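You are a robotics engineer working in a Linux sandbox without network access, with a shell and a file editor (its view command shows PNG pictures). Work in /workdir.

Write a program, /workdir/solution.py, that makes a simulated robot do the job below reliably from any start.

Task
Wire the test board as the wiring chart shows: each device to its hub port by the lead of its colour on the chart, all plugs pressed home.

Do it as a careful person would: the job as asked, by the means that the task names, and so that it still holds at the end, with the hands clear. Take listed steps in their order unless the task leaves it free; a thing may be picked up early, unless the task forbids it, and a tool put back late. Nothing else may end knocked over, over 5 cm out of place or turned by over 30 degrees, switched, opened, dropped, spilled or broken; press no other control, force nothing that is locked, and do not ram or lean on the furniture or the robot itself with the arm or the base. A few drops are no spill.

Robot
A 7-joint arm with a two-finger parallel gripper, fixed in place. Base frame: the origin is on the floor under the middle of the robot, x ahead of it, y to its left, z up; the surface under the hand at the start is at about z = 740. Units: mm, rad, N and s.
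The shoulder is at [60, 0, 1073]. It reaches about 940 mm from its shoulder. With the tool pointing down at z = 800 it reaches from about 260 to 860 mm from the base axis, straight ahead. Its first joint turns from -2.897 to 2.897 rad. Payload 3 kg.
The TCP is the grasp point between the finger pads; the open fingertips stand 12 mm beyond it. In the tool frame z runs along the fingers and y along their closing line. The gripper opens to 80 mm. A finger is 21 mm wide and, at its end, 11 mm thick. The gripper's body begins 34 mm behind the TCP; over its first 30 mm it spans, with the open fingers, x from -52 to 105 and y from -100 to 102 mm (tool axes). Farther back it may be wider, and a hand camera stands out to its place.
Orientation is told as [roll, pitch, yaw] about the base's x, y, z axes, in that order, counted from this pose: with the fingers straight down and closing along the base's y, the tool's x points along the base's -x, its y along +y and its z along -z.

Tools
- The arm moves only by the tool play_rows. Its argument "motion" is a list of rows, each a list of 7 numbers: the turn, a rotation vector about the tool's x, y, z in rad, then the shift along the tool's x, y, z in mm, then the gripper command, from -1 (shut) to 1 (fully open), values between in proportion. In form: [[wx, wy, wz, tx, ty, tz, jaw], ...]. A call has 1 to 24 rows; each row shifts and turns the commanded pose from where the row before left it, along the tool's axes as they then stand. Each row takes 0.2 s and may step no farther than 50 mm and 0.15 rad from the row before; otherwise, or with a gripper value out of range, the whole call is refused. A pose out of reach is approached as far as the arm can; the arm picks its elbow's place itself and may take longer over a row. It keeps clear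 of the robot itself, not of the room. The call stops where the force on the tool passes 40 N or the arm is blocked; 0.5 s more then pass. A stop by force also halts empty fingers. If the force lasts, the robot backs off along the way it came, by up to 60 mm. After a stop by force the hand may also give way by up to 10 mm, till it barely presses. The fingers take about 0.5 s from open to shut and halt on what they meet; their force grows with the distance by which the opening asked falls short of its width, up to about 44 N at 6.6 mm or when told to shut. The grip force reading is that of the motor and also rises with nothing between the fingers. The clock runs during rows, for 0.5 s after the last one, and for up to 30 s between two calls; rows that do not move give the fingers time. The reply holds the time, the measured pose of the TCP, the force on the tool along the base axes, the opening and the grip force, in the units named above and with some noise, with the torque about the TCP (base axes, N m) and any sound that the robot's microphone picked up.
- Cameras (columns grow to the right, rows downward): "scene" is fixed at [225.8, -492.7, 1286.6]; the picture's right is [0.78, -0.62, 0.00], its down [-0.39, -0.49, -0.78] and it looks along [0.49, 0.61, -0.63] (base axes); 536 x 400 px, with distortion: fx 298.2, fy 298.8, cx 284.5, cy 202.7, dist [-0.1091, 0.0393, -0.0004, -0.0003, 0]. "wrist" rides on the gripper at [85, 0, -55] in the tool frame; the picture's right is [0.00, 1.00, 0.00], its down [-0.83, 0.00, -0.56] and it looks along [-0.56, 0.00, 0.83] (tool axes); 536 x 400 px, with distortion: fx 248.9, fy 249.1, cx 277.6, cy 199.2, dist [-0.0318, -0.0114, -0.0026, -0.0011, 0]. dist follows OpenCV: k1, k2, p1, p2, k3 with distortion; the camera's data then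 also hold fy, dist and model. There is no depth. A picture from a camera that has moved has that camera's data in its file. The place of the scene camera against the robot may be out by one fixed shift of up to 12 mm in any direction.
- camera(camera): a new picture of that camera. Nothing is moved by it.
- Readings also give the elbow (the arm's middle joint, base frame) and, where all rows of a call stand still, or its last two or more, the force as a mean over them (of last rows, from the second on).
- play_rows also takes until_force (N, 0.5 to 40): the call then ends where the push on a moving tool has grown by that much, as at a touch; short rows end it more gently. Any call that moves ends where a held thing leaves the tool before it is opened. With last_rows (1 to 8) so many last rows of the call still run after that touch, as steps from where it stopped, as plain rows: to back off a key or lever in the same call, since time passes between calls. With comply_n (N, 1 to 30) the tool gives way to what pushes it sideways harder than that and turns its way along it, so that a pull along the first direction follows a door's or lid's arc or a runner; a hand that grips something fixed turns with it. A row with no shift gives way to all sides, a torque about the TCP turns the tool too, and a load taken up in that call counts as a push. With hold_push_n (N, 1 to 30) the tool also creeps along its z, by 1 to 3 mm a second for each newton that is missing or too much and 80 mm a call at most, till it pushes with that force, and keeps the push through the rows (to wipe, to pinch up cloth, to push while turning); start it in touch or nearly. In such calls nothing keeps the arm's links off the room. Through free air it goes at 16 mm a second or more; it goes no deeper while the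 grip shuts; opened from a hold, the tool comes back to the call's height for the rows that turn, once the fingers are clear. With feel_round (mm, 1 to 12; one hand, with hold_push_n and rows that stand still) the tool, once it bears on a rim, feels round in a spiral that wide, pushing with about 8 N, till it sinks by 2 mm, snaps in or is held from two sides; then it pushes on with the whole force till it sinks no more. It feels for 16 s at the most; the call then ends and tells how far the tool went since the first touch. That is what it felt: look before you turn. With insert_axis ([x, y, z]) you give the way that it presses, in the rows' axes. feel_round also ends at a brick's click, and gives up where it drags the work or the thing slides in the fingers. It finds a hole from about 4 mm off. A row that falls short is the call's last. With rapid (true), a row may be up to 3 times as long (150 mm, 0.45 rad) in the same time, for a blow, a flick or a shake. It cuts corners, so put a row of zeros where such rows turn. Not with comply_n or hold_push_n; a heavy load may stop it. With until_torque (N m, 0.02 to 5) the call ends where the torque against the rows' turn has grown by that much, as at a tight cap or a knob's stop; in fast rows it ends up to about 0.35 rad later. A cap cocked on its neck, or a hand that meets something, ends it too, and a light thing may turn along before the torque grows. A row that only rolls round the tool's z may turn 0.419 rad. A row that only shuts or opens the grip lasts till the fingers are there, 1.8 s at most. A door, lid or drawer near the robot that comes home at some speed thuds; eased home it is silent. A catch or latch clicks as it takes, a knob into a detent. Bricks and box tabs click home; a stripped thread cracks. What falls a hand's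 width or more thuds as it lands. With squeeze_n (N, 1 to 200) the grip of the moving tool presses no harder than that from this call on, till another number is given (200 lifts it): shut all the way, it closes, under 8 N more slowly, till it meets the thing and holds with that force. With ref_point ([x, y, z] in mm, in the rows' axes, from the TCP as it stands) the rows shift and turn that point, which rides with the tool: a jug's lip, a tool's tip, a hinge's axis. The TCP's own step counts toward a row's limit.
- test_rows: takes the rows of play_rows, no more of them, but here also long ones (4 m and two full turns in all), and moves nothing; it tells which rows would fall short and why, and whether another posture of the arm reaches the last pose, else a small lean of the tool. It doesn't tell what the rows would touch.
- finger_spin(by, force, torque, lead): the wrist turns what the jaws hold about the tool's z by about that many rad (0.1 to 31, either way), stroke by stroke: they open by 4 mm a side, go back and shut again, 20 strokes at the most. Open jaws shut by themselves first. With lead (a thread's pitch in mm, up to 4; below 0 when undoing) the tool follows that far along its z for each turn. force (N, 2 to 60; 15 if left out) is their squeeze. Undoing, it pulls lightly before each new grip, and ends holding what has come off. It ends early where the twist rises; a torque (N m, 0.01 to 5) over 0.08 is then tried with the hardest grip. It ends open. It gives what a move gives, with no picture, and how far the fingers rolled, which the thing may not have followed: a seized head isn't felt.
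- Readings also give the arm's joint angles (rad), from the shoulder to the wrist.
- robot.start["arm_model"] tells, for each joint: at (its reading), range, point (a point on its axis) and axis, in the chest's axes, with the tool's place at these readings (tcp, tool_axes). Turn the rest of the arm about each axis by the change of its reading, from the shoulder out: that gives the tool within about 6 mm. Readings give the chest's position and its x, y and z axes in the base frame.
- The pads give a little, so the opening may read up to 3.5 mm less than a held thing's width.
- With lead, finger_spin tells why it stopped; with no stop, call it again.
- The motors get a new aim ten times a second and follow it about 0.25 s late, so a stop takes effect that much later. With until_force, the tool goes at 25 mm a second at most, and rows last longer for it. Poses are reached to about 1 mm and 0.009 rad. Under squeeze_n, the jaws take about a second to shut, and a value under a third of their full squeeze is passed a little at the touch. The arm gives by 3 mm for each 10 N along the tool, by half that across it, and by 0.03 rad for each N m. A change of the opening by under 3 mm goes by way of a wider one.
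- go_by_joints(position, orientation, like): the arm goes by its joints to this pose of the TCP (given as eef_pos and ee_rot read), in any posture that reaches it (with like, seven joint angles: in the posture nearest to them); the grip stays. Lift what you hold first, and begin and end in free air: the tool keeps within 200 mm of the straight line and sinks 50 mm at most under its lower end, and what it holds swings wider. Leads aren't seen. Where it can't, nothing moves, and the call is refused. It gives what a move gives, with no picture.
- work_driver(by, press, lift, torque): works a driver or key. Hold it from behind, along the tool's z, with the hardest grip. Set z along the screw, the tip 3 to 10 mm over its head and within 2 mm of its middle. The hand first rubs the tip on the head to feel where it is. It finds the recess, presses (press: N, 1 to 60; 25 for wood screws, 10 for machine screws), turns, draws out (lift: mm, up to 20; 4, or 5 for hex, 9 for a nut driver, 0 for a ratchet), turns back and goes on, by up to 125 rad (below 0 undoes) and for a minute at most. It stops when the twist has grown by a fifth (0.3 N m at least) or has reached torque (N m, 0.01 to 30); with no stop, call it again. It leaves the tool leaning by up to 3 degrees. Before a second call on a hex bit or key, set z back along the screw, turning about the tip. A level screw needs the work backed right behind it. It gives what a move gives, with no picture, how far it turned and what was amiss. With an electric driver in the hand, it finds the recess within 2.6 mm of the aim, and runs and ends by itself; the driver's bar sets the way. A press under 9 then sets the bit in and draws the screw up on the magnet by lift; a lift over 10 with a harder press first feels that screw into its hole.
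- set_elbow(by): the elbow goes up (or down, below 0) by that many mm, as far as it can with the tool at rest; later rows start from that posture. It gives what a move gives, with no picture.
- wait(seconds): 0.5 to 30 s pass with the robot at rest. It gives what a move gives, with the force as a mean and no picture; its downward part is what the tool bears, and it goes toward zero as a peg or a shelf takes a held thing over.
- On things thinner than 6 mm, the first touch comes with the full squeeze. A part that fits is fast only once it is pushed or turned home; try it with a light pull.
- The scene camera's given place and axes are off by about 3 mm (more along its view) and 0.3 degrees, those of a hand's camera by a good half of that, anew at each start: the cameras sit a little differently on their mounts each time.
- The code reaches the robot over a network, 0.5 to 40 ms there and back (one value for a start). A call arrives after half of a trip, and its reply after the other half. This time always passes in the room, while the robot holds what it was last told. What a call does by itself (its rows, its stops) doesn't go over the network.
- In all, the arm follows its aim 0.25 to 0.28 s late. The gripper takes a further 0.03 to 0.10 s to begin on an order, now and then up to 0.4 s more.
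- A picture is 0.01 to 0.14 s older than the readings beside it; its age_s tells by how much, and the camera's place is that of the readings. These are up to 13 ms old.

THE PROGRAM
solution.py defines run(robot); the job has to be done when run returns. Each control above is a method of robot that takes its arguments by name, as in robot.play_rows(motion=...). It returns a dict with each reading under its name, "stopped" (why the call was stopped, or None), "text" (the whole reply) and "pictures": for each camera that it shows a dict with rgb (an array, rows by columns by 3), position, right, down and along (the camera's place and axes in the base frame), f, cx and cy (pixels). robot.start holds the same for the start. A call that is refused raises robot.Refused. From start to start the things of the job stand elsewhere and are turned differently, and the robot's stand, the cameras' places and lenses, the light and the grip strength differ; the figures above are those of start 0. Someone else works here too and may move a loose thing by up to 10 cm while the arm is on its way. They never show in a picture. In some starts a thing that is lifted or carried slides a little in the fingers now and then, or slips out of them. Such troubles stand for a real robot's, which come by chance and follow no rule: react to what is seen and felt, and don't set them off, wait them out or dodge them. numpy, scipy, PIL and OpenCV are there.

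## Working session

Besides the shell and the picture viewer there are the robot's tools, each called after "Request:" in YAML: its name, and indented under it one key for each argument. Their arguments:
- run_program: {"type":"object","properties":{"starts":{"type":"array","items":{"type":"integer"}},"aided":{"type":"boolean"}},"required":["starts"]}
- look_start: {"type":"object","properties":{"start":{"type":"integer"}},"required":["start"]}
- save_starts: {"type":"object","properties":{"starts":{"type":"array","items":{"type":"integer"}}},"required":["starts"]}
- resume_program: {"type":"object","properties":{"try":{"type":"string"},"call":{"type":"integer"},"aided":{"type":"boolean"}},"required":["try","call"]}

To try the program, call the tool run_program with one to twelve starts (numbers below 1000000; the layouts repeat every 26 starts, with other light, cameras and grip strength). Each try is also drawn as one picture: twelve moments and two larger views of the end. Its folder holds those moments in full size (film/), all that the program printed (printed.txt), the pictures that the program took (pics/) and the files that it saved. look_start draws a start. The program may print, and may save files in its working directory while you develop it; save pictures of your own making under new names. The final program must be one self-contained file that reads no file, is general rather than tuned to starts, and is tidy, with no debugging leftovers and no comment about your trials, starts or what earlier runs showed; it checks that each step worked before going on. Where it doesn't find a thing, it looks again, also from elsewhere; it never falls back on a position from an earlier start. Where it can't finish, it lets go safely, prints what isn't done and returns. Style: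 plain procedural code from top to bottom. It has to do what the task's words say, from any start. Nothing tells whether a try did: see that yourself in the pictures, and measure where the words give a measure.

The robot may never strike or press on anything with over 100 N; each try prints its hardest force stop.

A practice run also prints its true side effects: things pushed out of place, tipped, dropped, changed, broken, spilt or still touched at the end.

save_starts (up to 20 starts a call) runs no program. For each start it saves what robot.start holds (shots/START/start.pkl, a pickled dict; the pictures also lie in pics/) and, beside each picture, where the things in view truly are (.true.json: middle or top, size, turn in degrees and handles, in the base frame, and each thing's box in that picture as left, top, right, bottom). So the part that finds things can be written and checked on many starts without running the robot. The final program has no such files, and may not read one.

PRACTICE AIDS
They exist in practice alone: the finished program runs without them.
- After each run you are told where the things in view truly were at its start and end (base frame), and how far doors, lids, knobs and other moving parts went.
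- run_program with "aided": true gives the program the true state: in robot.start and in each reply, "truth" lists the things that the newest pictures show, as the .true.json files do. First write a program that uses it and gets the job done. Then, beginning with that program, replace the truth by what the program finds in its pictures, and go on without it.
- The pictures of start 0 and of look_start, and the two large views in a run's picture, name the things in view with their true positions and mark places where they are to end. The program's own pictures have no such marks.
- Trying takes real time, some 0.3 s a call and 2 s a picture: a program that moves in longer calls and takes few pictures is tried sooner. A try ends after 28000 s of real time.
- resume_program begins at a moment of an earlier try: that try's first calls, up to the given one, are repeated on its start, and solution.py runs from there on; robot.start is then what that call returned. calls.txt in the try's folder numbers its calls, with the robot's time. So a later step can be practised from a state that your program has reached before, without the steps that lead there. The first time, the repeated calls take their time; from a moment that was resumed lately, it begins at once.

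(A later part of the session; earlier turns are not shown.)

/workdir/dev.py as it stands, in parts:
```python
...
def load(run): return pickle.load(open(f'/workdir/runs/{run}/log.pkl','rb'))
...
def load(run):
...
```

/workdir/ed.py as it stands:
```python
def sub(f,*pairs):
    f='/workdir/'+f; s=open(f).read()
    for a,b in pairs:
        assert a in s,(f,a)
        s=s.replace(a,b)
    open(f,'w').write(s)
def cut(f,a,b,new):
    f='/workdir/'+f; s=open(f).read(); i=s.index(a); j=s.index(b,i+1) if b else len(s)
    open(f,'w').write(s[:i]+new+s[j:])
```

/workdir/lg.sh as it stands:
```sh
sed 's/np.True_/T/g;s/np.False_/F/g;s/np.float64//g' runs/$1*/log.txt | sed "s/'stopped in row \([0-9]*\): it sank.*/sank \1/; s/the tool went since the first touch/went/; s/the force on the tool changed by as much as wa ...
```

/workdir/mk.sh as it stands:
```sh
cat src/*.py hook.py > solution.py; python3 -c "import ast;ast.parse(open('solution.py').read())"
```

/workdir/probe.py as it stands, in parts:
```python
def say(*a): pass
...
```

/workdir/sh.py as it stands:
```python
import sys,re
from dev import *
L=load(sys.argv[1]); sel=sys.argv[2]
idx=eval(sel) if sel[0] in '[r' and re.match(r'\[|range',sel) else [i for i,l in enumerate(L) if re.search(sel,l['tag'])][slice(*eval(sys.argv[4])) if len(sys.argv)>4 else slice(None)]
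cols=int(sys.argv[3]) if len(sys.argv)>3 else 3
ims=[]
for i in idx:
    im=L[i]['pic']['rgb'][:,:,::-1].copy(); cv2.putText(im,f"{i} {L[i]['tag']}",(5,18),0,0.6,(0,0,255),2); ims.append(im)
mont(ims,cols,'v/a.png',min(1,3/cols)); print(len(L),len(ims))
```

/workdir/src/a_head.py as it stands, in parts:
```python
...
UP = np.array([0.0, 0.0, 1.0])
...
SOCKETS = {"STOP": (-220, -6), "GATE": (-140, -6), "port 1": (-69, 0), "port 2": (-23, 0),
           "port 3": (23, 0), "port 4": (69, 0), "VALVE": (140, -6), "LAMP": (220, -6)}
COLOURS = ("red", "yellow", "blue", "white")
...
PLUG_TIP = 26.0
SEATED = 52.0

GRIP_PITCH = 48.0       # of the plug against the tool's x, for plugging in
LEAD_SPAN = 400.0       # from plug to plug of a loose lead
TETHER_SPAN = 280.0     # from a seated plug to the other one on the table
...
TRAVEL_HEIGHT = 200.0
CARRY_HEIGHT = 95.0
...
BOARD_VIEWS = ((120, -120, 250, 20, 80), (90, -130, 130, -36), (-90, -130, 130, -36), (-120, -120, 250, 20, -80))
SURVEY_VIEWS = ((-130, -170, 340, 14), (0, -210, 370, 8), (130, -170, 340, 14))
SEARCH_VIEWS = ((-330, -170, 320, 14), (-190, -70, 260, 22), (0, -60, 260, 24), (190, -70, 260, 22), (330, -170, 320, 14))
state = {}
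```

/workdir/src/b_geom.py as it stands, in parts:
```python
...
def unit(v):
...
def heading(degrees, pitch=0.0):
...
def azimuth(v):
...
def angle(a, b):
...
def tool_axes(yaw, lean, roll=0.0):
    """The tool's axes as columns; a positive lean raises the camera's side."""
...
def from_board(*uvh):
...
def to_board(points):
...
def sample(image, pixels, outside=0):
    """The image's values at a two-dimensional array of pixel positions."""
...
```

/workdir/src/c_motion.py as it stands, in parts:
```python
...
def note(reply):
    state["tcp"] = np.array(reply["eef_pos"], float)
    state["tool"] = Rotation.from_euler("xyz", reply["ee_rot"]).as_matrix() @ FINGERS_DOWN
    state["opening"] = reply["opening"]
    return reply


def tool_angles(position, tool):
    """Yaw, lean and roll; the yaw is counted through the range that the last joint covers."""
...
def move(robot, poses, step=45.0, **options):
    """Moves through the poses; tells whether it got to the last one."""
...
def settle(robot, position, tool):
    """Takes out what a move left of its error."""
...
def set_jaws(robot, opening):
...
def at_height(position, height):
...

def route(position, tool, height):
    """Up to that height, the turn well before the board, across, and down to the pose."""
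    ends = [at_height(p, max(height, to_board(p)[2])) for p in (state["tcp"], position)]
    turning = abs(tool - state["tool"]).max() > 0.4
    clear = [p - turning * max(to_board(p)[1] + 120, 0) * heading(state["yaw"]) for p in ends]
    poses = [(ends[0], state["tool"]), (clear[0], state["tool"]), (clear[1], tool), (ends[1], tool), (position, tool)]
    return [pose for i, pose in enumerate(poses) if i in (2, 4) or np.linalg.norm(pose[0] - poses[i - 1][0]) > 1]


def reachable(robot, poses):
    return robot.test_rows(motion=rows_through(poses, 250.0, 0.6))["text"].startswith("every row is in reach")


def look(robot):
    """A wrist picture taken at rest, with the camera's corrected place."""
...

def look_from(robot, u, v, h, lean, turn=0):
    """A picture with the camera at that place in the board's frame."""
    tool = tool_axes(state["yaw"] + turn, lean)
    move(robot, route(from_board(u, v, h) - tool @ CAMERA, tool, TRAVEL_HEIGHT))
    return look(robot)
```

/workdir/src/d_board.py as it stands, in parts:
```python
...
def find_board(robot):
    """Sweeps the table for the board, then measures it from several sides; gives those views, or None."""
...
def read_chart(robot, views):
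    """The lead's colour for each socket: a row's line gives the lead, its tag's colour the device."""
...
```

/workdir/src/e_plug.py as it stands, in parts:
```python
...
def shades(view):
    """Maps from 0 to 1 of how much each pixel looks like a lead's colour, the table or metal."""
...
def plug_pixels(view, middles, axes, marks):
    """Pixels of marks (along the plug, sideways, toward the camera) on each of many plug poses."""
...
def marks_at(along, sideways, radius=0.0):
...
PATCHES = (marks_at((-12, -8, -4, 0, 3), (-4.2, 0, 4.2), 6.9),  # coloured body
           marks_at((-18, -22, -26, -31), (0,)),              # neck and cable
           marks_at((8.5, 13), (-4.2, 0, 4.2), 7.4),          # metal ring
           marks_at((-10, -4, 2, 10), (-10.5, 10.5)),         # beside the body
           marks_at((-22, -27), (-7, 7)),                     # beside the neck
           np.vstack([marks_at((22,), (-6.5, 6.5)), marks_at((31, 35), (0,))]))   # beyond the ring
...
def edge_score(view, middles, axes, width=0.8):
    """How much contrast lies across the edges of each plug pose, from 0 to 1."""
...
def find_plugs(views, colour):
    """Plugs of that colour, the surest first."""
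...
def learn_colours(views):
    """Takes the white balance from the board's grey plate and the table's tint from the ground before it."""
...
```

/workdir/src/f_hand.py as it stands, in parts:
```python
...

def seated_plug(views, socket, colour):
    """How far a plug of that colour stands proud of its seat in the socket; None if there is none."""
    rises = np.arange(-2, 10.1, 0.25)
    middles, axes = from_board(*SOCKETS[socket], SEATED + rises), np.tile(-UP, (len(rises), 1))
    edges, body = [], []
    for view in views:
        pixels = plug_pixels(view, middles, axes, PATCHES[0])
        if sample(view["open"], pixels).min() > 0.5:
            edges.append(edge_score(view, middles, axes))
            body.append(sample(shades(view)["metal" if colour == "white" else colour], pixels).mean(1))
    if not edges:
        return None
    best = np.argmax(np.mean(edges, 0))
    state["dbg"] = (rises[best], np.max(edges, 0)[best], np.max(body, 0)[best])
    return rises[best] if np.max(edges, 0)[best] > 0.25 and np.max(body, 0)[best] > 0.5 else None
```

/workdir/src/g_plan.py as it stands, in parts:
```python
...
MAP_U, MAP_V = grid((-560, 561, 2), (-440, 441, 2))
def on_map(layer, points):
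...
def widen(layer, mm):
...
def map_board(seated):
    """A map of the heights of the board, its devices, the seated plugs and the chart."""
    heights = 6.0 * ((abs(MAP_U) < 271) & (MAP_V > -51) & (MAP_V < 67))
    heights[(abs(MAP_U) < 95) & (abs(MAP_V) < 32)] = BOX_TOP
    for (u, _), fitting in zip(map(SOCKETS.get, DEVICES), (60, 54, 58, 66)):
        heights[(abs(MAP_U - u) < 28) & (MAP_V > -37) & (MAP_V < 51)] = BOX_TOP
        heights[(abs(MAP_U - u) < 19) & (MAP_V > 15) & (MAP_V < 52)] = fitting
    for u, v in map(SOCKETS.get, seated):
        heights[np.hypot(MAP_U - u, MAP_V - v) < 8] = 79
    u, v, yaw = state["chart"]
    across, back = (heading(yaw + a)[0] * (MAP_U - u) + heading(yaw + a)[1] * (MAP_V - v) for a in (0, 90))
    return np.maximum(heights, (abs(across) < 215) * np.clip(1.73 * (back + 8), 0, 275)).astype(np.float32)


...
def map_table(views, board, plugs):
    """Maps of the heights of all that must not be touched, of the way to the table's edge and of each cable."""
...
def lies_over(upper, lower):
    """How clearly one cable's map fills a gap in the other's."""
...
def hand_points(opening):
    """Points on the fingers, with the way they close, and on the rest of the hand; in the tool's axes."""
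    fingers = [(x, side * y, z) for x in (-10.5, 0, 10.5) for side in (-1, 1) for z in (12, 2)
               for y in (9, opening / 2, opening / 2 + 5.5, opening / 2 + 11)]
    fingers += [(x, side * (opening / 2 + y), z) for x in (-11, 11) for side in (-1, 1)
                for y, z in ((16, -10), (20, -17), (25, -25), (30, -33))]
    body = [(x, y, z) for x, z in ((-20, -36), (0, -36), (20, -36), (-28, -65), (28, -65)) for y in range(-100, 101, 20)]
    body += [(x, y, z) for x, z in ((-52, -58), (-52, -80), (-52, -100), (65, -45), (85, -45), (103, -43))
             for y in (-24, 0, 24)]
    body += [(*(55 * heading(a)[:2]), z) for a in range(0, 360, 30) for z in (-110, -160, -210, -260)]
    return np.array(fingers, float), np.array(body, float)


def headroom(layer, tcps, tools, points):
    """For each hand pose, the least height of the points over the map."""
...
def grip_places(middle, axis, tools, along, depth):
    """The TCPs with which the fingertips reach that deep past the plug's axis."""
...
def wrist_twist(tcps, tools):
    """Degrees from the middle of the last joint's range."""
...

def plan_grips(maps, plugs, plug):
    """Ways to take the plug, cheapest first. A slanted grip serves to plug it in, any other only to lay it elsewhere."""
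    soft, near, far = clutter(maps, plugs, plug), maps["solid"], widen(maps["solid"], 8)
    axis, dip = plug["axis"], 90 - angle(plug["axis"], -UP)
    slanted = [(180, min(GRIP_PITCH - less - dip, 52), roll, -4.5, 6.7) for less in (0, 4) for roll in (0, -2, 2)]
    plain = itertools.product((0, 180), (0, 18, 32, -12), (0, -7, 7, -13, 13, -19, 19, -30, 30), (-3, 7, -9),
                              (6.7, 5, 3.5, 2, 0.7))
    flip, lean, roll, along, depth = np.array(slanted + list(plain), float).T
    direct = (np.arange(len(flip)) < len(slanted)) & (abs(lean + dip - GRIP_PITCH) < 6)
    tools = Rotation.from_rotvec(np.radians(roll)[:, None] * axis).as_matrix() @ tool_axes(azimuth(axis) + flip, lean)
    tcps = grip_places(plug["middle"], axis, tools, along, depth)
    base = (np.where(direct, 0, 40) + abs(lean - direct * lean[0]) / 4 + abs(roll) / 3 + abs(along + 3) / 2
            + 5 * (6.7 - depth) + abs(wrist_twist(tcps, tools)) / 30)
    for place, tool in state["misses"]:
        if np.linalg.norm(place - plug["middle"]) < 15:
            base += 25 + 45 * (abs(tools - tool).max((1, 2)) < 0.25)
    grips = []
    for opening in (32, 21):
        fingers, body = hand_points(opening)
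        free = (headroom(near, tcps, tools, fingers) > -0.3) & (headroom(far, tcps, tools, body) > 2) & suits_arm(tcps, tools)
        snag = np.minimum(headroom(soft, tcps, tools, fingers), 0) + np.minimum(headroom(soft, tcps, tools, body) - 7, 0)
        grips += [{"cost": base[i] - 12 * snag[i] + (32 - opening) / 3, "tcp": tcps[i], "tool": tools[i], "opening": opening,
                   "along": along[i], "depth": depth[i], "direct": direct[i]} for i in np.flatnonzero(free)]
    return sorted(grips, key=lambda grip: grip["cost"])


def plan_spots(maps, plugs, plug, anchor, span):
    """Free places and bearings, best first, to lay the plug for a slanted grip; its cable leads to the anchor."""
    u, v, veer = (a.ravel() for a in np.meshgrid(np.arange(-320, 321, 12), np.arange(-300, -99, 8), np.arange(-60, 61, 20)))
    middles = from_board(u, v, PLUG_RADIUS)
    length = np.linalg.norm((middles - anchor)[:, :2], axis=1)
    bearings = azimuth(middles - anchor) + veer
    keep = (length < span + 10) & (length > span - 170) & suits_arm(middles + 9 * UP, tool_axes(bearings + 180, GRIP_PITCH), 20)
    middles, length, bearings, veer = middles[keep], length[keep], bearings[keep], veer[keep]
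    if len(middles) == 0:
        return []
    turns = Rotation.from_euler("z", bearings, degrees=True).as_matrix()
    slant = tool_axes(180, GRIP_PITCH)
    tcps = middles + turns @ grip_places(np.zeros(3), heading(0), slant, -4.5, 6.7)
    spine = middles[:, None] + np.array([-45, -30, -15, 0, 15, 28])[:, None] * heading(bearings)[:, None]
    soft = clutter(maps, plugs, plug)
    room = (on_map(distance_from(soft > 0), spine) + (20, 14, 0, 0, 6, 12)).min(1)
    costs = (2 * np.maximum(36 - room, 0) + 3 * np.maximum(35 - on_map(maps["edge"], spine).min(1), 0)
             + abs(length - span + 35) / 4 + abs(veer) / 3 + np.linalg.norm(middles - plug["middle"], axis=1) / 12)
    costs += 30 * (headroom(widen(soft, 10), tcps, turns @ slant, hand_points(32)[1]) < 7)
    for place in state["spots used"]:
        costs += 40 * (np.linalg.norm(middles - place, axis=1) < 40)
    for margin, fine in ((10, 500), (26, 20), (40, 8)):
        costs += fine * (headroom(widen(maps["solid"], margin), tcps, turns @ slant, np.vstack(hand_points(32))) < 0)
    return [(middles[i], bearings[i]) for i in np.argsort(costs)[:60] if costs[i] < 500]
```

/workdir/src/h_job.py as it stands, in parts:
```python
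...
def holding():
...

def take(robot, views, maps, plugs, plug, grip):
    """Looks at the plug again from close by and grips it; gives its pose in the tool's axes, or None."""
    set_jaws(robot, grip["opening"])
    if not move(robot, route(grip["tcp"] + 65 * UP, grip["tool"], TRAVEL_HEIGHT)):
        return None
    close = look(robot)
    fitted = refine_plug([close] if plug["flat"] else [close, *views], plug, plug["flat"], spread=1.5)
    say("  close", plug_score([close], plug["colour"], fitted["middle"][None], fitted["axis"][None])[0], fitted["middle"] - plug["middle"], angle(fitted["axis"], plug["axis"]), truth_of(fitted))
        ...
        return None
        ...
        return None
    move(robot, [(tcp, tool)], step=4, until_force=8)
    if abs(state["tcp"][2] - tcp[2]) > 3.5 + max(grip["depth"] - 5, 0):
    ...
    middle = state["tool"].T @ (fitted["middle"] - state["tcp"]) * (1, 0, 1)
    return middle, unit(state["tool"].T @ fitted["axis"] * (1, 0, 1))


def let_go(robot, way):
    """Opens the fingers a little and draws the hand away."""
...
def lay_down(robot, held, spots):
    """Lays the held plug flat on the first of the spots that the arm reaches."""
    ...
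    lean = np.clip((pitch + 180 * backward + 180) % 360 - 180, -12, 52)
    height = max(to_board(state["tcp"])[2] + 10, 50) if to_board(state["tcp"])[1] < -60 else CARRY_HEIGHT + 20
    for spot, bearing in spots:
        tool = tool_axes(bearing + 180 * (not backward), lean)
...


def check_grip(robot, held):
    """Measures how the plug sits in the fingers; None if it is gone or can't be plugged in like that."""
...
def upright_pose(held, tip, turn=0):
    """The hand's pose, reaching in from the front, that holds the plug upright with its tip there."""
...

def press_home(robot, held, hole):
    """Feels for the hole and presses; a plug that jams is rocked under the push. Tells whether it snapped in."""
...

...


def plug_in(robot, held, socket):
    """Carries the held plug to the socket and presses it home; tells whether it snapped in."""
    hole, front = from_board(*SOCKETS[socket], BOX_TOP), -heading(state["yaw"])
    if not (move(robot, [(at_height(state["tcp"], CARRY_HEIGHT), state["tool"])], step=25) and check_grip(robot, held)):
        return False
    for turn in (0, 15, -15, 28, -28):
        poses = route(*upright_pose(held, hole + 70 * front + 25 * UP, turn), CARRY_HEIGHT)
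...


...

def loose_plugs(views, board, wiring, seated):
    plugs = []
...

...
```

```bash
cd /workdir && cp -r src src_014 && python3 - <<'E'
from ed import *
sub('src/a_head.py',
("""SURVEY_VIEWS = """,
"""SOCKET_VIEWS = tuple((u, -185, 95, -38) for u in (-180, -55, 55, 180))
SURVEY_VIEWS = """))
sub('src/c_motion.py',
("""    state["opening"] = reply["opening"]
""","""    state["opening"] = reply["opening"]
    state["doubt"] |= "pop" in reply["text"]
"""))
cut('src/c_motion.py','def route(','def reachable(','''def overhang(tcps, tools, sockets):
    """For each hand pose, how far the palm reaches back in among the cables that rise from these sockets."""
    corners = np.array(list(itertools.product((-41, 33), (-101, -50, 0, 50, 101), (-35, -90))))
    u, v, _ = np.moveaxis(to_board(tcps[:, None] + corners @ tools.transpose(0, 2, 1)), 2, 0)
    places = [SOCKETS[socket][0] for socket in sockets]
    among = (u > min(places, default=np.inf) - 60) & (u < max(places, default=0) + 60)
    return (among * np.maximum(v + 45, 0)).max(1)


def route(position, tool, height):
    """Out from under the cables, up to that height, the turn well before the board, across, and down to the pose."""
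    start, back = state["tcp"], heading(state["yaw"])
    if to_board(start)[1] < -45 and to_board(start)[2] < TRAVEL_HEIGHT - 30:
        start = start - back * overhang(start[None], state["tool"][None], state["seated"])
    ends = [at_height(p, max(height, to_board(p)[2])) for p in (start, position)]
    turning = abs(tool - state["tool"]).max() > 0.4
    clear = [p - turning * max(to_board(p)[1] + 150, 0) * back for p in ends]
    poses = [(p, state["tool"]) for p in (state["tcp"], start, ends[0], clear[0])] + [(p, tool) for p in (clear[1], ends[1], position)]
    return [pose for i, pose in enumerate(poses) if i in (4, 6) or i > 0 and np.linalg.norm(pose[0] - poses[i - 1][0]) > 1]


''')
cut('src/f_hand.py','def seated_plug(',None,'''def seated_plug(views, socket, colour):
    """How far a plug of that colour stands proud of its seat, by the end of its body; None if none is seen."""
    rises = np.arange(-4, 12.1, 0.1)
    middles, axes = from_board(*SOCKETS[socket], SEATED + rises), np.tile(-UP, (len(rises), 1))
    body_end = marks_at((5.8 if colour == "white" else 4.1,), (-3, -1.5, 0, 1.5, 3), 7.1)
    weights = {"red": (1, -0.5, -0.5), "yellow": (0.6, 0.4, -1), "blue": (-1, 0, 1), "white": (0.33, 0.33, 0.33)}[colour]
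    found = []
    for view in views:
        pixels = plug_pixels(view, middles, axes, body_end)
        if np.linalg.norm(view["position"] - middles[0]) > 260 or sample(view["open"], pixels).min() < 0.5:
            continue
        rgb = sample(view["rgb"].astype(np.float32), pixels).mean(1) * state["balance"] + 8
        profile = cv2.GaussianBlur((rgb if colour == "white" else np.log(rgb)) @ np.array(weights)[:, None], (0, 0), 5)[:, 0]
        steps = (profile[20:] - profile[:-20]) / max(np.quantile(profile, 0.9), 0.2)
        pose = middles[[10 + np.argmax(steps)]], axes[:1]
        body = plug_pixels(view, *pose, PATCHES[0])
        grey = sample(view["grey"], body)
        likeness = 1.2 - 10 * grey.std() / grey.mean() if colour == "white" else sample(shades(view)[colour], body).mean()
        state["dbg"] += [(rises[10 + np.argmax(steps)], steps.max(), likeness, edge_score(view, *pose)[0])]
        if steps.max() > 0.15 and likeness > 0.6 and edge_score(view, *pose)[0] > 0.24:
            found.append(rises[10 + np.argmax(steps)])
    return min((rise for rise in found if rise > -1.5), default=None)
''')
sub('src/g_plan.py',
("heights[np.hypot(MAP_U - u, MAP_V - v) < 8] = 79","heights[np.hypot(MAP_U - u, MAP_V - v) < 8] = 90"),
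("""    body = [(x, y, z) for x, z in ((-20, -36), (0, -36), (20, -36), (-28, -65), (28, -65)) for y in range(-100, 101, 20)]
    body += [(x, y, z) for x, z in ((-52, -58), (-52, -80), (-52, -100), (65, -45), (85, -45), (103, -43))
             for y in (-24, 0, 24)]
""","""    body = [(x, y, z) for x, z in ((-33, -35), (-11, -35), (11, -35), (33, -35), (-38, -50), (-38, -70), (-38, -95), (33, -65))
            for y in range(-100, 101, 20)]
    body += [(-43, y, z) for y in (-65, -45, 45, 65) for z in (-44, -70, -95)]
    body += [(x, y, z) for x, z in ((-52, -49), (-52, -75), (-52, -100), (65, -47), (85, -47), (103, -45))
             for y in (-24, 0, 24)]
"""),
("""    slanted = [(180, min(GRIP_PITCH - less - dip, 52), roll, -4.5, 6.7) for less in (0, 4) for roll in (0, -2, 2)]
""","""    rolls = (0, -2, 2) + tuple(range(-170, 180, 20)) * int(dip > 30)
    slanted = [(180, min(GRIP_PITCH - less - dip, 52), roll, -4.5, 6.7) for less in (0, 4) for roll in rolls]
"""),
("""    base = (np.where(direct, 0, 40) + abs(lean - direct * lean[0]) / 4 + abs(roll) / 3 + abs(along + 3) / 2
            + 5 * (6.7 - depth) + abs(wrist_twist(tcps, tools)) / 30)
""","""    base = (np.where(direct, 0, 40) + abs(lean - direct * lean[0]) / 4 + abs(roll * np.cos(np.radians(dip))) / 3
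            + abs(along + 3) / 2 + 5 * (6.7 - depth) + abs(wrist_twist(tcps, tools)) / 30 + overhang(tcps, tools, state["seated"]))
"""),
("""np.minimum(headroom(soft, tcps, tools, body) - 7, 0)""","""np.minimum(headroom(widen(soft, 8), tcps, tools, body) - 1, 0)"""),
("""    costs += 30 * (headroom(widen(soft, 10), tcps, turns @ slant, hand_points(32)[1]) < 7)
""","""    costs += 30 * (headroom(widen(soft, 12), tcps, turns @ slant, hand_points(32)[1]) < 2)
    costs += overhang(tcps, turns @ slant, SOCKETS) + 100 * beside_board(middles, 12)
"""),
("""def plan_grips(""",'''def beside_board(middles, margin=0):
    """Whether a plug there can only be gripped with the palm over the sockets."""
    u, v, _ = to_board(middles).T
    return (abs(u) < 305 + margin) & (v > -112 - margin)


def plan_grips('''),
)
s=open('src/g_plan.py').read()
s+='''

def plan_socket(plugs, plug, wiring):
    """A cost and the socket for this plug that leaves the lead's other end lying best; then where its cable leads and how far."""
    free = [socket for socket in wiring if wiring[socket] == plug["colour"] and socket not in state["seated"]]
    if len(free) == 1:
        taken = next(socket for socket in state["seated"] if wiring[socket] == plug["colour"])
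        return 0.0, free[0], from_board(*SOCKETS[taken], 0), TETHER_SPAN
    others = [other["middle"] for other in plugs if other["colour"] == plug["colour"] and other is not plug]
    anchor = (others or [plug["middle"] - 380 * plug["axis"]])[0]
    end, options = to_board(anchor)[:2], []
    for socket, other in itertools.permutations(free):
        hole = np.array(SOCKETS[socket])
        span = np.linalg.norm(end - hole)
        dragged_to = hole + (end - hole) * min((TETHER_SPAN + 25) / span, 1)
        crossed = (hole[0] - SOCKETS[other][0]) * (to_board(plug["middle"])[0] - end[0]) < 0
        cost = max((TETHER_SPAN - span) / 4, (span - TETHER_SPAN) / 10) + max(dragged_to[1] + 150, 0) / 2 + 12 * crossed
        options.append((cost, socket))
    return *min(options), anchor, LEAD_SPAN
'''
open('src/g_plan.py','w').write(s)

cut('src/h_job.py','def press_home(','def plug_in(','''def rock_in(robot, held, swing):
    """Pushes the held plug down and rocks it to and fro by that many rad."""
    rows = [[0, swing / 6 * sign, 0, 0, 0, 0, -1] for sign in [1] * 6 + [-1] * 12 + [1] * 6]
    return note(robot.play_rows(motion=rows, hold_push_n=18, insert_axis=(state["tool"].T @ -UP).tolist(),
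                                ref_point=(held[0] + 22 * held[1]).tolist()))


def press_home(robot, held, hole):
    """Feels for the hole and presses; a plug that jams is rocked under the push. Tells whether it snapped in."""
    reply = note(robot.play_rows(motion=[[0, 0, 0, 0, 0, 0, -1]] * 24, hold_push_n=18, feel_round=7,
                                 insert_axis=(state["tool"].T @ -UP).tolist()))
    tip = state["tcp"] + state["tool"] @ (held[0] + PLUG_TIP * held[1])
    say("  pressed", "snap" in reply["text"], to_board(tip) - to_board(hole))
    if "snap" not in reply["text"] and holding() and tip[2] < hole[2] - 2.5:
        reply = rock_in(robot, held, 0.12)
        say("  rocked", "snap" in reply["text"], to_board(state["tcp"] + state["tool"] @ (held[0] + PLUG_TIP * held[1])) - to_board(hole))
    return "snap" in reply["text"]


def leave_socket(robot, socket, colour):
    """Lets go of the plug in the socket and backs away; tells whether it is seen to sit home."""
    let_go(robot, -70 * state["tool"][:, 2])
    state["dbg"] = []
    rise = seated_plug([look(robot)], socket, colour)
    say("  SEATED" if rise is not None and rise < HOME else "DOUBT", socket, *state["dbg"])
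    yaw = tool_angles(state["tcp"], state["tool"])[0]
    move(robot, [(state["tcp"] - 70 * heading(state["yaw"]) + 25 * UP, tool_axes(yaw, -25))])
    return rise is not None and rise < HOME


def press_again(robot, socket, colour):
    """Grips the plug that stands in the socket and pushes it home; tells whether there was one, and whether it sits home."""
    axis = heading(0, GRIP_PITCH)
    held = -grip_places(np.zeros(3), axis, np.eye(3), -4.5, 6.7), axis
    tcp, tool = upright_pose(held, from_board(*SOCKETS[socket], SEATED - PLUG_TIP + 1.5))
    behind = tcp - 60 * tool[:, 2]
    set_jaws(robot, 32)
    if not move(robot, route(behind - 35 * heading(state["yaw"]), tool, 130) + [(behind, tool)]):
        return True, False
    if move(robot, [(tcp, tool)], step=10, until_force=10) and settle(robot, tcp, tool):
        set_jaws(robot, 0)
    there = state["opening"] > 10
    say("AGAIN", robot.n, socket, state["opening"])
    if holding():
        rock_in(robot, held, 0.05)
    return there, leave_socket(robot, socket, colour)


''')
cut('src/h_job.py','def loose_plugs(',None,'''def loose_plugs(views, board, wiring):
    places = [from_board(*SOCKETS[socket], SEATED) for socket in state["seated"]]
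    plugs = []
    for colour in COLOURS:
        wanted = sum(wiring[socket] == colour for socket in wiring if socket not in state["seated"])
        found = [plug for plug in (find_plugs(views, colour) if wanted else [])
                 if plug["score"] > 0.7 and all(np.linalg.norm(plug["middle"] - place) > 15 for place in places)
                 and to_board(plug["middle"])[2] > on_map(board, plug["middle"][None, None]).item() - 1]
        plugs += found[:wanted]
    return plugs


def choose(robot, maps, plugs, wiring):
    """The plug to take next, with its grip: first those beside the board, then a lead that is begun; last one under another."""
    options = []
    for plug in plugs:
        colour = plug["colour"]
        others = {other["colour"] for other in plugs} - {colour}
        buried = sum(lies_over(maps["cables"][c], maps["cables"][colour])
                     > max(0.35, lies_over(maps["cables"][colour], maps["cables"][c])) for c in others)
        begun = any(wiring[socket] == colour for socket in state["seated"])
        beside = beside_board(plug["middle"])
        grips = plan_grips(maps, plugs, plug)
        say("  plug", colour, to_board(plug["middle"]), int(azimuth(plug["axis"]) - state["yaw"] + 90), "flat" if plug["flat"] else int(angle(plug["axis"], -UP)), plug["score"], "buried", buried, *plan_socket(plugs, plug, wiring)[:2], [(int(g["cost"]), g["direct"]) for g in grips[:1]])
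        extra = (plan_socket(plugs, plug, wiring)[0] + (40 * buried - 300 if beside else 120 * buried) - 150 * begun
                 + 200 * max(0.85 - plug["score"], 0))
        grips = grips[:4] + [grip for grip in grips[4:] if not grip["direct"]][:12:3]
        options += [(grip["cost"] + extra + 100 * (beside and grip["direct"] and not begun), plug, grip) for grip in grips]
    for _, plug, grip in sorted(options, key=lambda option: option[0]):
        if reachable(robot, route(grip["tcp"], grip["tool"], TRAVEL_HEIGHT)):
            return plug, grip
    return None, None


def work_on(robot, views, maps, plugs, plug, grip, wiring):
    """Plugs that plug in, or lays it where it can be gripped for that."""
    _, socket, anchor, span = plan_socket(plugs, plug, wiring)
    say("TAKE", robot.n, plug["colour"], to_board(plug["middle"]), "->", socket if grip["direct"] else "aside", int(grip["cost"]), grip["opening"], grip["depth"], tool_angles(grip["tcp"], grip["tool"]) - (state["yaw"], 0, 0))
    held = take(robot, views, plug, grip)
    if held is None:
        say("MISS", robot.n, state["opening"], state["tcp"] - grip["tcp"])
        state["misses"].append((plug["middle"], grip["tool"]))
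        let_go(robot, 30 * UP)
    elif grip["direct"] and plug_in(robot, held, socket):
        state["seated"].add(socket)
        state["doubt"] |= not leave_socket(robot, socket, plug["colour"])
    elif state["opening"] > 2:
        lay_down(robot, held, plan_spots(maps, plugs, plug, anchor, span))
    else:
        say("LOST", robot.n)
        let_go(robot, 30 * UP)


def inspect(robot, wiring):
    """Looks over the seated plugs, presses the doubtful ones and strikes off those that are out; gives those still in doubt."""
    pressed = set()
    for _ in range(3):
        state["doubt"] = False
        views = [look_from(robot, *place, height=130) for place in in_turn(SOCKET_VIEWS)]
        doubtful = set()
        for socket in sorted(state["seated"]):
            state["dbg"] = []
            rise = seated_plug(views, socket, wiring[socket])
            say("  inspect", socket, *state["dbg"])
            if rise is None or rise > HOME:
                doubtful.add(socket)
        if doubtful <= pressed:
            break
        for socket in sorted(doubtful, key=SOCKETS.get):
            there, home = press_again(robot, socket, wiring[socket])
            if not there:
                state["seated"].remove(socket)
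            if not there or home:
                doubtful.remove(socket)
            pressed.add(socket)
    return doubtful


def wire_up(robot, wiring):
    """Works plug by plug, looking over the table anew each time; gives the sockets that aren't known to be done."""
    places, doubtful = SURVEY_VIEWS, set()
    for _ in range(40):
        if state["doubt"] or len(state["seated"]) == len(wiring):
            doubtful = inspect(robot, wiring)
            if len(state["seated"]) == len(wiring):
                break
        views = [look_from(robot, *place) for place in in_turn(places)]
        board = map_board(state["seated"])
        plugs = loose_plugs(views, board, wiring)
        maps = map_table(views, board, plugs)
        say("SURVEY", robot.n, len(LOG) - 2, int(robot.clock))
        plug, grip = choose(robot, maps, plugs, wiring)
        if plug is not None:
            work_on(robot, views, maps, plugs, plug, grip, wiring)
        elif places != SURVEY_VIEWS:
            break
        places = SURVEY_VIEWS + SEARCH_VIEWS * (plug is None)
    return doubtful | (set(wiring) - state["seated"])


def run(robot):
    state.update({"jaw": 1.0, "camera error": np.zeros(6), "seated": set(), "doubt": False, "misses": [], "spots used": []})
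    note(robot.start)
    views = find_board(robot)
    if views is None:
        print("Not done: the test board was not found.")
        return
    learn_colours(views)
    wiring = read_chart(robot, views)
    if wiring is None:
        print("Not done: the wiring chart could not be read.")
        return
    left = wire_up(robot, wiring)
    tool = tool_axes(state["yaw"], 0)
    move(robot, route(from_board(0, -200, 260), tool, TRAVEL_HEIGHT))
    print("Not done: no plug is known to sit home in " + ", ".join(sorted(left)) if left else "The board is wired.")
''')
sub('src/h_job.py',
("def take(robot, views, maps, plugs, plug, grip):","def take(robot, views, plug, grip):"),
("""    return middle, unit(state["tool"].T @ fitted["axis"] * (1, 0, 1))""","""    return [middle, unit(state["tool"].T @ fitted["axis"] * (1, 0, 1))]"""),
("step=4, until_force=8)","step=4, until_force=10)"),
("""    height = max(to_board(state["tcp"])[2] + 10, 50) if to_board(state["tcp"])[1] < -60 else CARRY_HEIGHT + 20
""","""    _, v, h = to_board(state["tcp"])
    height = max(h + 10, 50) if v < -50 else CARRY_HEIGHT + 20
    move(robot, [(at_height(state["tcp"], max(h, 36)), state["tool"])], step=15)
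"""),
("""    if not (move(robot, [(at_height(state["tcp"], CARRY_HEIGHT), state["tool"])], step=25) and check_grip(robot, held)):
        return False
""","""    move(robot, [(state["tcp"] + 15 * UP, state["tool"])], step=15)
    lift = route(at_height(state["tcp"], CARRY_HEIGHT), state["tool"], CARRY_HEIGHT)[:-1]
    if not (move(robot, lift, step=25) and check_grip(robot, held)):
        return False
"""))
sub('src/a_head.py',("SEATED = 52.0\n","SEATED = 52.0           # height of its middle when it sits home\nHOME = 1.0              # by how much it may be seen higher\n"))
sub('src/c_motion.py',("""def look_from(robot, u, v, h, lean, turn=0):""","""def look_from(robot, u, v, h, lean, turn=0, height=TRAVEL_HEIGHT):"""),
("""tool, TRAVEL_HEIGHT))
    return look(robot)""","""tool, height))
    return look(robot)


def in_turn(places):
    \"\"\"The camera places, beginning on the side where the hand is.\"\"\"
    return sorted(places, reverse=bool(to_board(state["tcp"])[0] > 0))"""))
E
grep -n "def route" -A14 src/c_motion.py | head -5; grep -n "dbg" src/*.py | cut -c1-100
```

```text
76:def route(position, tool, height):
77-    """Out from under the cables, up to that height, the turn well before the board, across, and down to the pose."""
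78-    start, back = state["tcp"], heading(state["yaw"])
79-    if to_board(start)[1] < -45 and to_board(start)[2] < TRAVEL_HEIGHT - 30:
80-        start = start - back * overhang(start[None], state["tool"][None], state["seated"])
src/d_board.py:74:    state["dbg"] = (len(seen), fit.fun[:-6] * 0.4, seen)
src/d_board.py:149:        state["dbg"] = (score, chart, lines, tags, boxes, lead_margin, device_mar
src/f_hand.py:48:        state["dbg"] += [(rises[10 + np.argmax(steps)], steps.max(), likeness, edge
src/h_job.py:105:    state["dbg"] = []
src/h_job.py:107:    say("  SEATED" if rise is not None and rise < HOME else "DOUBT", socket, *state
src/h_job.py:219:            state["dbg"] = []
src/h_job.py:221:            say("  inspect", socket, *state["dbg"])
```

```bash
cd /workdir && python3 - <<'E'
from ed import *
cut('src/c_motion.py','def route(','def reachable(','''def way_up(height):
    """Out from under the cables, then up to that height."""
    start, tool = state["tcp"], state["tool"]
    _, v, h = to_board(start)
    if v < -45 and h < TRAVEL_HEIGHT - 30:
        start = start - overhang(start[None], tool[None], state["seated"]) * heading(state["yaw"])
    return [(start, tool), (at_height(start, max(height, h)), tool)]


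def route(position, tool, height):
    """Up to that height, the turn well before the board, across, and down to the pose."""
    poses = [(state["tcp"], state["tool"]), *way_up(height)]
    above = at_height(position, max(height, to_board(position)[2]))
    turning = abs(tool - state["tool"]).max() > 0.4
    leave, arrive = (p - turning * max(to_board(p)[1] + 150, 0) * heading(state["yaw"]) for p in (poses[-1][0], above))
    poses += [(leave, state["tool"]), (arrive, tool), (above, tool), (position, tool)]
    return [poses[i] for i in range(1, 7) if i == 4 or np.linalg.norm(poses[i][0] - poses[i - 1][0]) > 1]


''')
sub('src/h_job.py',("""    lift = route(at_height(state["tcp"], CARRY_HEIGHT), state["tool"], CARRY_HEIGHT)[:-1]
    if not (move(robot, lift, step=25) and""","""    if not (move(robot, way_up(CARRY_HEIGHT), step=25) and"""))
E
cat > res.py <<'E'
# python3 res.py RUN CALL [doubt] -> solution.py that goes on from that call
import sys,os
from dev import *
L=load(sys.argv[1]); call=int(sys.argv[2])
past=[l for l in L if int(l['tag'].split('#')[1])<=call]; s=dict(past[-1]['state']); state.update(s)
if 'seated' not in s:
    s['seated']={k for k in SOCKETS for l in past for p in l['truth'] if 'plug' in p['name'] and np.linalg.norm(to_board(np.array(p['centre']))-(*SOCKETS[k],52))<4}
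s['doubt']=len(sys.argv)>3
os.system('sh mk.sh')
open('solution.py','a').write(f'''
def _run(robot):
    state.update(pickle.loads({pickle.dumps(s)!r})); note(robot.start); robot.n={call}
    state['jaw']=state['opening']/40-1
    wiring={{'port 1':'white','VALVE':'white','port 2':'red','STOP':'red','port 3':'yellow','GATE':'yellow','port 4':'blue','LAMP':'blue'}}
    print(wire_up(robot,wiring))
''')
print(s['seated'])
E
cat > brief.sh <<'E'
for d in runs/$1*; do echo "== $d"; sh lg.sh ${d#runs/} | grep -vE "^  (plug|close|gripped|held|pressed True|SEATED|inspect|lay)|^SURVEY|heard: snap', sank" | sed 's/ 32 6.70//; s/,7.4\]/]/; s/\.\([],]\)/\1/g; s/\(\.[0-9]\)\([],]\)/\2/g' | cut -c1-140; done
E
tail -2 runs/014_start0/calls.txt; python3 res.py 014_start0 640
```

```text
639 897.6 s wait
640 897.6 s camera
{'port 2', 'GATE', 'port 4', 'STOP', 'port 1', 'LAMP', 'VALVE', 'port 3'}
```

Request:
resume_program:
  try: "014_start0"
  call: 640
  aided: true

```text
start 0: the program ran to its end; ended at 1787 s after 547 calls; force stops 2, the hardest at 40 N; side effects: none; picture: runs/017_start0/film.png
truly, at the start (base frame, mm): red lead middle [497.0, 428.0, 751.0]; red plug middle [456.0, 622.0, 784.0], turned 17.0 degrees; red plug middle [581.0, 246.0, 747.0], turned 34.0 degrees; yellow lead middle [442.0, 553.0, 743.0]; yellow plug middle [293.0, 692.0, 747.0], turned 48.0 degrees; yellow plug middle [589.0, 411.0, 747.0], turned 46.0 degrees; white lead middle [353.0, 432.0, 743.0]; white plug middle [217.0, 584.0, 747.0], turned 42.0 degrees; white plug middle [488.0, 279.0, 747.0], turned 42.0 degrees; blue lead middle [446.0, 469.0, 745.0]; blue plug middle [299.0, 610.0, 747.0], turned 45.0 degrees; blue plug middle [588.0, 323.0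, 747.0], turned 38.0 degrees; wiring chart middle [684.0, 689.0, 873.0], turned -55.0 degrees
truly, at the end (base frame, mm): red lead middle [472.0, 706.0, 803.0]; red plug middle [609.0, 594.0, 747.0], turned -142.0 degrees; red plug middle [342.0, 738.0, 793.0], turned -111.0 degrees; yellow lead middle [442.0, 553.0, 743.0]; yellow plug middle [293.0, 692.0, 747.0], turned 48.0 degrees; yellow plug middle [589.0, 411.0, 747.0], turned 46.0 degrees; white lead middle [506.0, 583.0, 820.0]; white plug middle [597.0, 484.0, 792.0], turned 71.0 degrees; white plug middle [453.0, 636.0, 793.0], turned -114.0 degrees; blue lead middle [623.0, 515.0, 862.0]; blue plug middle [551.0, 538.0, 792.0], turned 67.0 degrees; blue plug middle [653.0, 427.0, 792.0], turned -22.0 degrees; safety goggles middle [1095.0, 274.0, 997.0], turned -35.0 degrees; wiring chart middle [684.0, 689.0, 873.0], turned -55.0 degrees
{'port 1', 'GATE', 'port 2', 'port 3'}
```

```bash
cd /workdir && sh lg.sh 017 | cut -c1-210 | head -70; python3 sh.py 017 "[0,1,2,3,4,5]" 3
```

```text
  inspect GATE [0.9, 2.42, 0.0, 0.33] [0.7, 0.48, 0.0, 0.23]
  inspect LAMP [5.9, 0.65, 1.0, 0.23] [-1.2, 0.35, 0.0, 0.24]
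  inspect STOP [0.0, 0.64, 1.0, 0.41] [0.2, 0.6, 1.0, 0.46]
  inspect VALVE [0.2, 0.32, 0.94, 0.43] [0.0, 0.29, 1.03, 0.4]
  inspect port 1 [0.0, 0.39, -1.75, 0.31] [0.0, 0.31, 0.23, 0.34] [0.2, 0.45, 0.46, 0.36]
  inspect port 2 [6.5, 1.5, 0.0, 0.18] [9.6, 1.52, 0.0, 0.17] [10.8, 0.85, 0.0, 0.19]
  inspect port 3 [7.9, 1.68, 0.0, 0.19] [10.2, 1.9, 0.0, 0.17] [7.4, 0.15, 0.0, 0.24]
  inspect port 4 [0.3, 0.7, 1.0, 0.39] [0.3, 0.71, 1.0, 0.43] [0.1, 0.7, 1.0, 0.44]
AGAIN 656 GATE 0.10
DOUBT GATE [2.1, 2.09, 0.0, 0.29]
AGAIN 666 port 1 13.10
   off 669 [0.6,1.4,-9.6] 0.02 [0.48, 0.763, 0.552, 1.827, -1.979, 0.382, 1.834]
DOUBT port 1 [0.6, 0.41, -0.46, 0.36]
AGAIN 678 port 2 0.20
DOUBT port 2 [4.6, 0.02, 0.0, 0.19]
AGAIN 687 port 3 0.00
DOUBT port 3 [10.8, 1.7, 0.0, 0.17]
AGAIN 699 LAMP 0.10
DOUBT LAMP [4.2, 0.44, 0.0, 0.23]
  inspect STOP [0.2, 0.62, 1.0, 0.47] [0.0, 0.65, 1.0, 0.42]
  inspect VALVE [0.0, 0.29, 1.02, 0.4] [0.1, 0.32, 0.98, 0.4]
  inspect port 1 [0.5, 0.37, 0.38, 0.4] [4.9, 0.31, 0.31, 0.33] [0.7, 0.28, -1.83, 0.29]
  inspect port 4 [0.2, 0.7, 1.0, 0.4] [-0.1, 0.66, 1.0, 0.45] [0.0, 0.67, 1.0, 0.39]
SURVEY 725 14 1034
  plug red [-1.1,-162.1,7.4] -73 flat 1.07 buried 0 0.00 port 2 [(7, T)]
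  plug yellow [186.,-62.7,7.4] 1 flat 1.01 buried 1 44.43 port 3 [(305, F)]
  plug yellow [-221.8,-73.4,7.4] 182 flat 0.98 buried 1 50.95 GATE []
  plug blue [263.4,-119.1,7.4] -23 flat 0.89 buried 0 0.00 LAMP [(66, F)]
TAKE 726 red [-1.1,-162.1,7.4] -> port 2 7 32 6.70 [17.,44.,0.]
  close 1.03 [0.4,0.7,0.] 0.54 err[0.2, 0.7, 0.7] tilt90
  gripped 12.60 [0.6,-0.7,0.4]
  held [-5.7,-0.5,11.1] 46.16 0.51 true[-4.4, 0.1, 10.7] tilt91 lean44
  held [-4.9,0.1,10.5] 41.57 0.55 true[-3.7, -0.5, 11.0] tilt3 lean-45
   # 751 play_rows ['went: [-0.9, -0.6, -3.2]', sank 24
  pressed False [0.,0.2,-6.2]
  rocked False [-0.1,0.2,-7.6]
   off 753 [1.8,-0.6,-7.8] 0.01 [0.15, 1.115, 0.89, 1.719, -2.349, 0.576, 1.749]
  held [-4.1,-0.2,10.4] 43.41 0.55 true[-4.4, -0.1, 10.6] tilt0 lean-47
   # 762 play_rows ['went: [-0.5, -0.4, -1.8]', sank 24
  pressed False [-0.1,-0.,-4.9]
  rocked False [-0.2,0.1,-7.5]
   off 764 [0.,0.1,-8.7] 0.01 [0.162, 1.107, 0.876, 1.716, -2.34, 0.564, 1.735]
  held [-3.9,-0.1,10.3] 43.73 0.57 true[-4.4, 0.1, 11.1] tilt1 lean-47
   # 771 play_rows ['went: [-0.5, 0.0, -3.3]', sank 24
  pressed False [-0.4,0.1,-6.3]
  rocked False [-0.4,0.,-7.5]
   off 773 [0.5,0.3,-8.3] 0.01 [0.178, 1.094, 0.866, 1.712, -2.292, 0.571, 1.731]
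  lay [-80.,-212.,7.4] -55.80 43.54
SURVEY 790 22 1145
  plug red [-79.3,-215.2,7.4] -93 flat 1.07 buried 0 0.00 port 2 [(2, T)]
  plug yellow [185.6,-62.8,7.4] 1 flat 0.99 buried 1 44.39 port 3 [(305, F)]
  plug yellow [-221.9,-73.4,7.4] 182 flat 0.97 buried 1 50.84 GATE []
  plug blue [263.4,-119.,7.4] -22 flat 0.91 buried 0 0.00 LAMP [(66, F)]
TAKE 791 red [-79.3,-215.2,7.4] -> port 2 2 32 6.70 [-3.1,48.,0.]
  close 1.03 [0.2,0.4,0.] 0.84 err[0.1, 0.3, 0.7] tilt90
  gripped 12.80 [0.2,0.6,0.2]
  held [-5.4,-0.4,11.] 49.41 0.49 true[-4.1, -0.0, 10.8] tilt90 lean48
  held [-2.8,-0.3,9.4] 45.16 0.57 true[-3.9, -0.1, 11.0] tilt1 lean-41
   # 817 play_rows ['went: [-0.7, 0.2, -2.2]', sank 24
  pressed False [-0.3,-0.4,-5.1]
  rocked False [-0.3,-0.5,-7.4]
   off 819 [0.3,0.6,-12.2] 0.01 [0.262, 1.033, 0.763, 1.684, -2.147, 0.503, 1.691]
  held [-3.5,0.,9.8] 46.58 0.59 true[-4.3, 0.1, 10.8] tilt0 lean-43
   # 828 play_rows ['went: [-0.4, -0.8, -2.0]', sank 24
  pressed False [-0.1,-0.5,-5.2]
  rocked False [-0.2,-0.5,-7.4]
   off 830 [0.5,-0.2,-9.] 0.01 [0.255, 1.028, 0.759, 1.684, -2.182, 0.471, 1.724]
  held [-2.2,-0.3,9.] 45.61 0.59 true[-4.2, 0.2, 10.4] tilt0 lean-44
   # 839 play_rows ['went: [-1.6, -1.3, -5.0]', sank 16
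  pressed False [-0.5,-0.6,-6.2]
82 6
```

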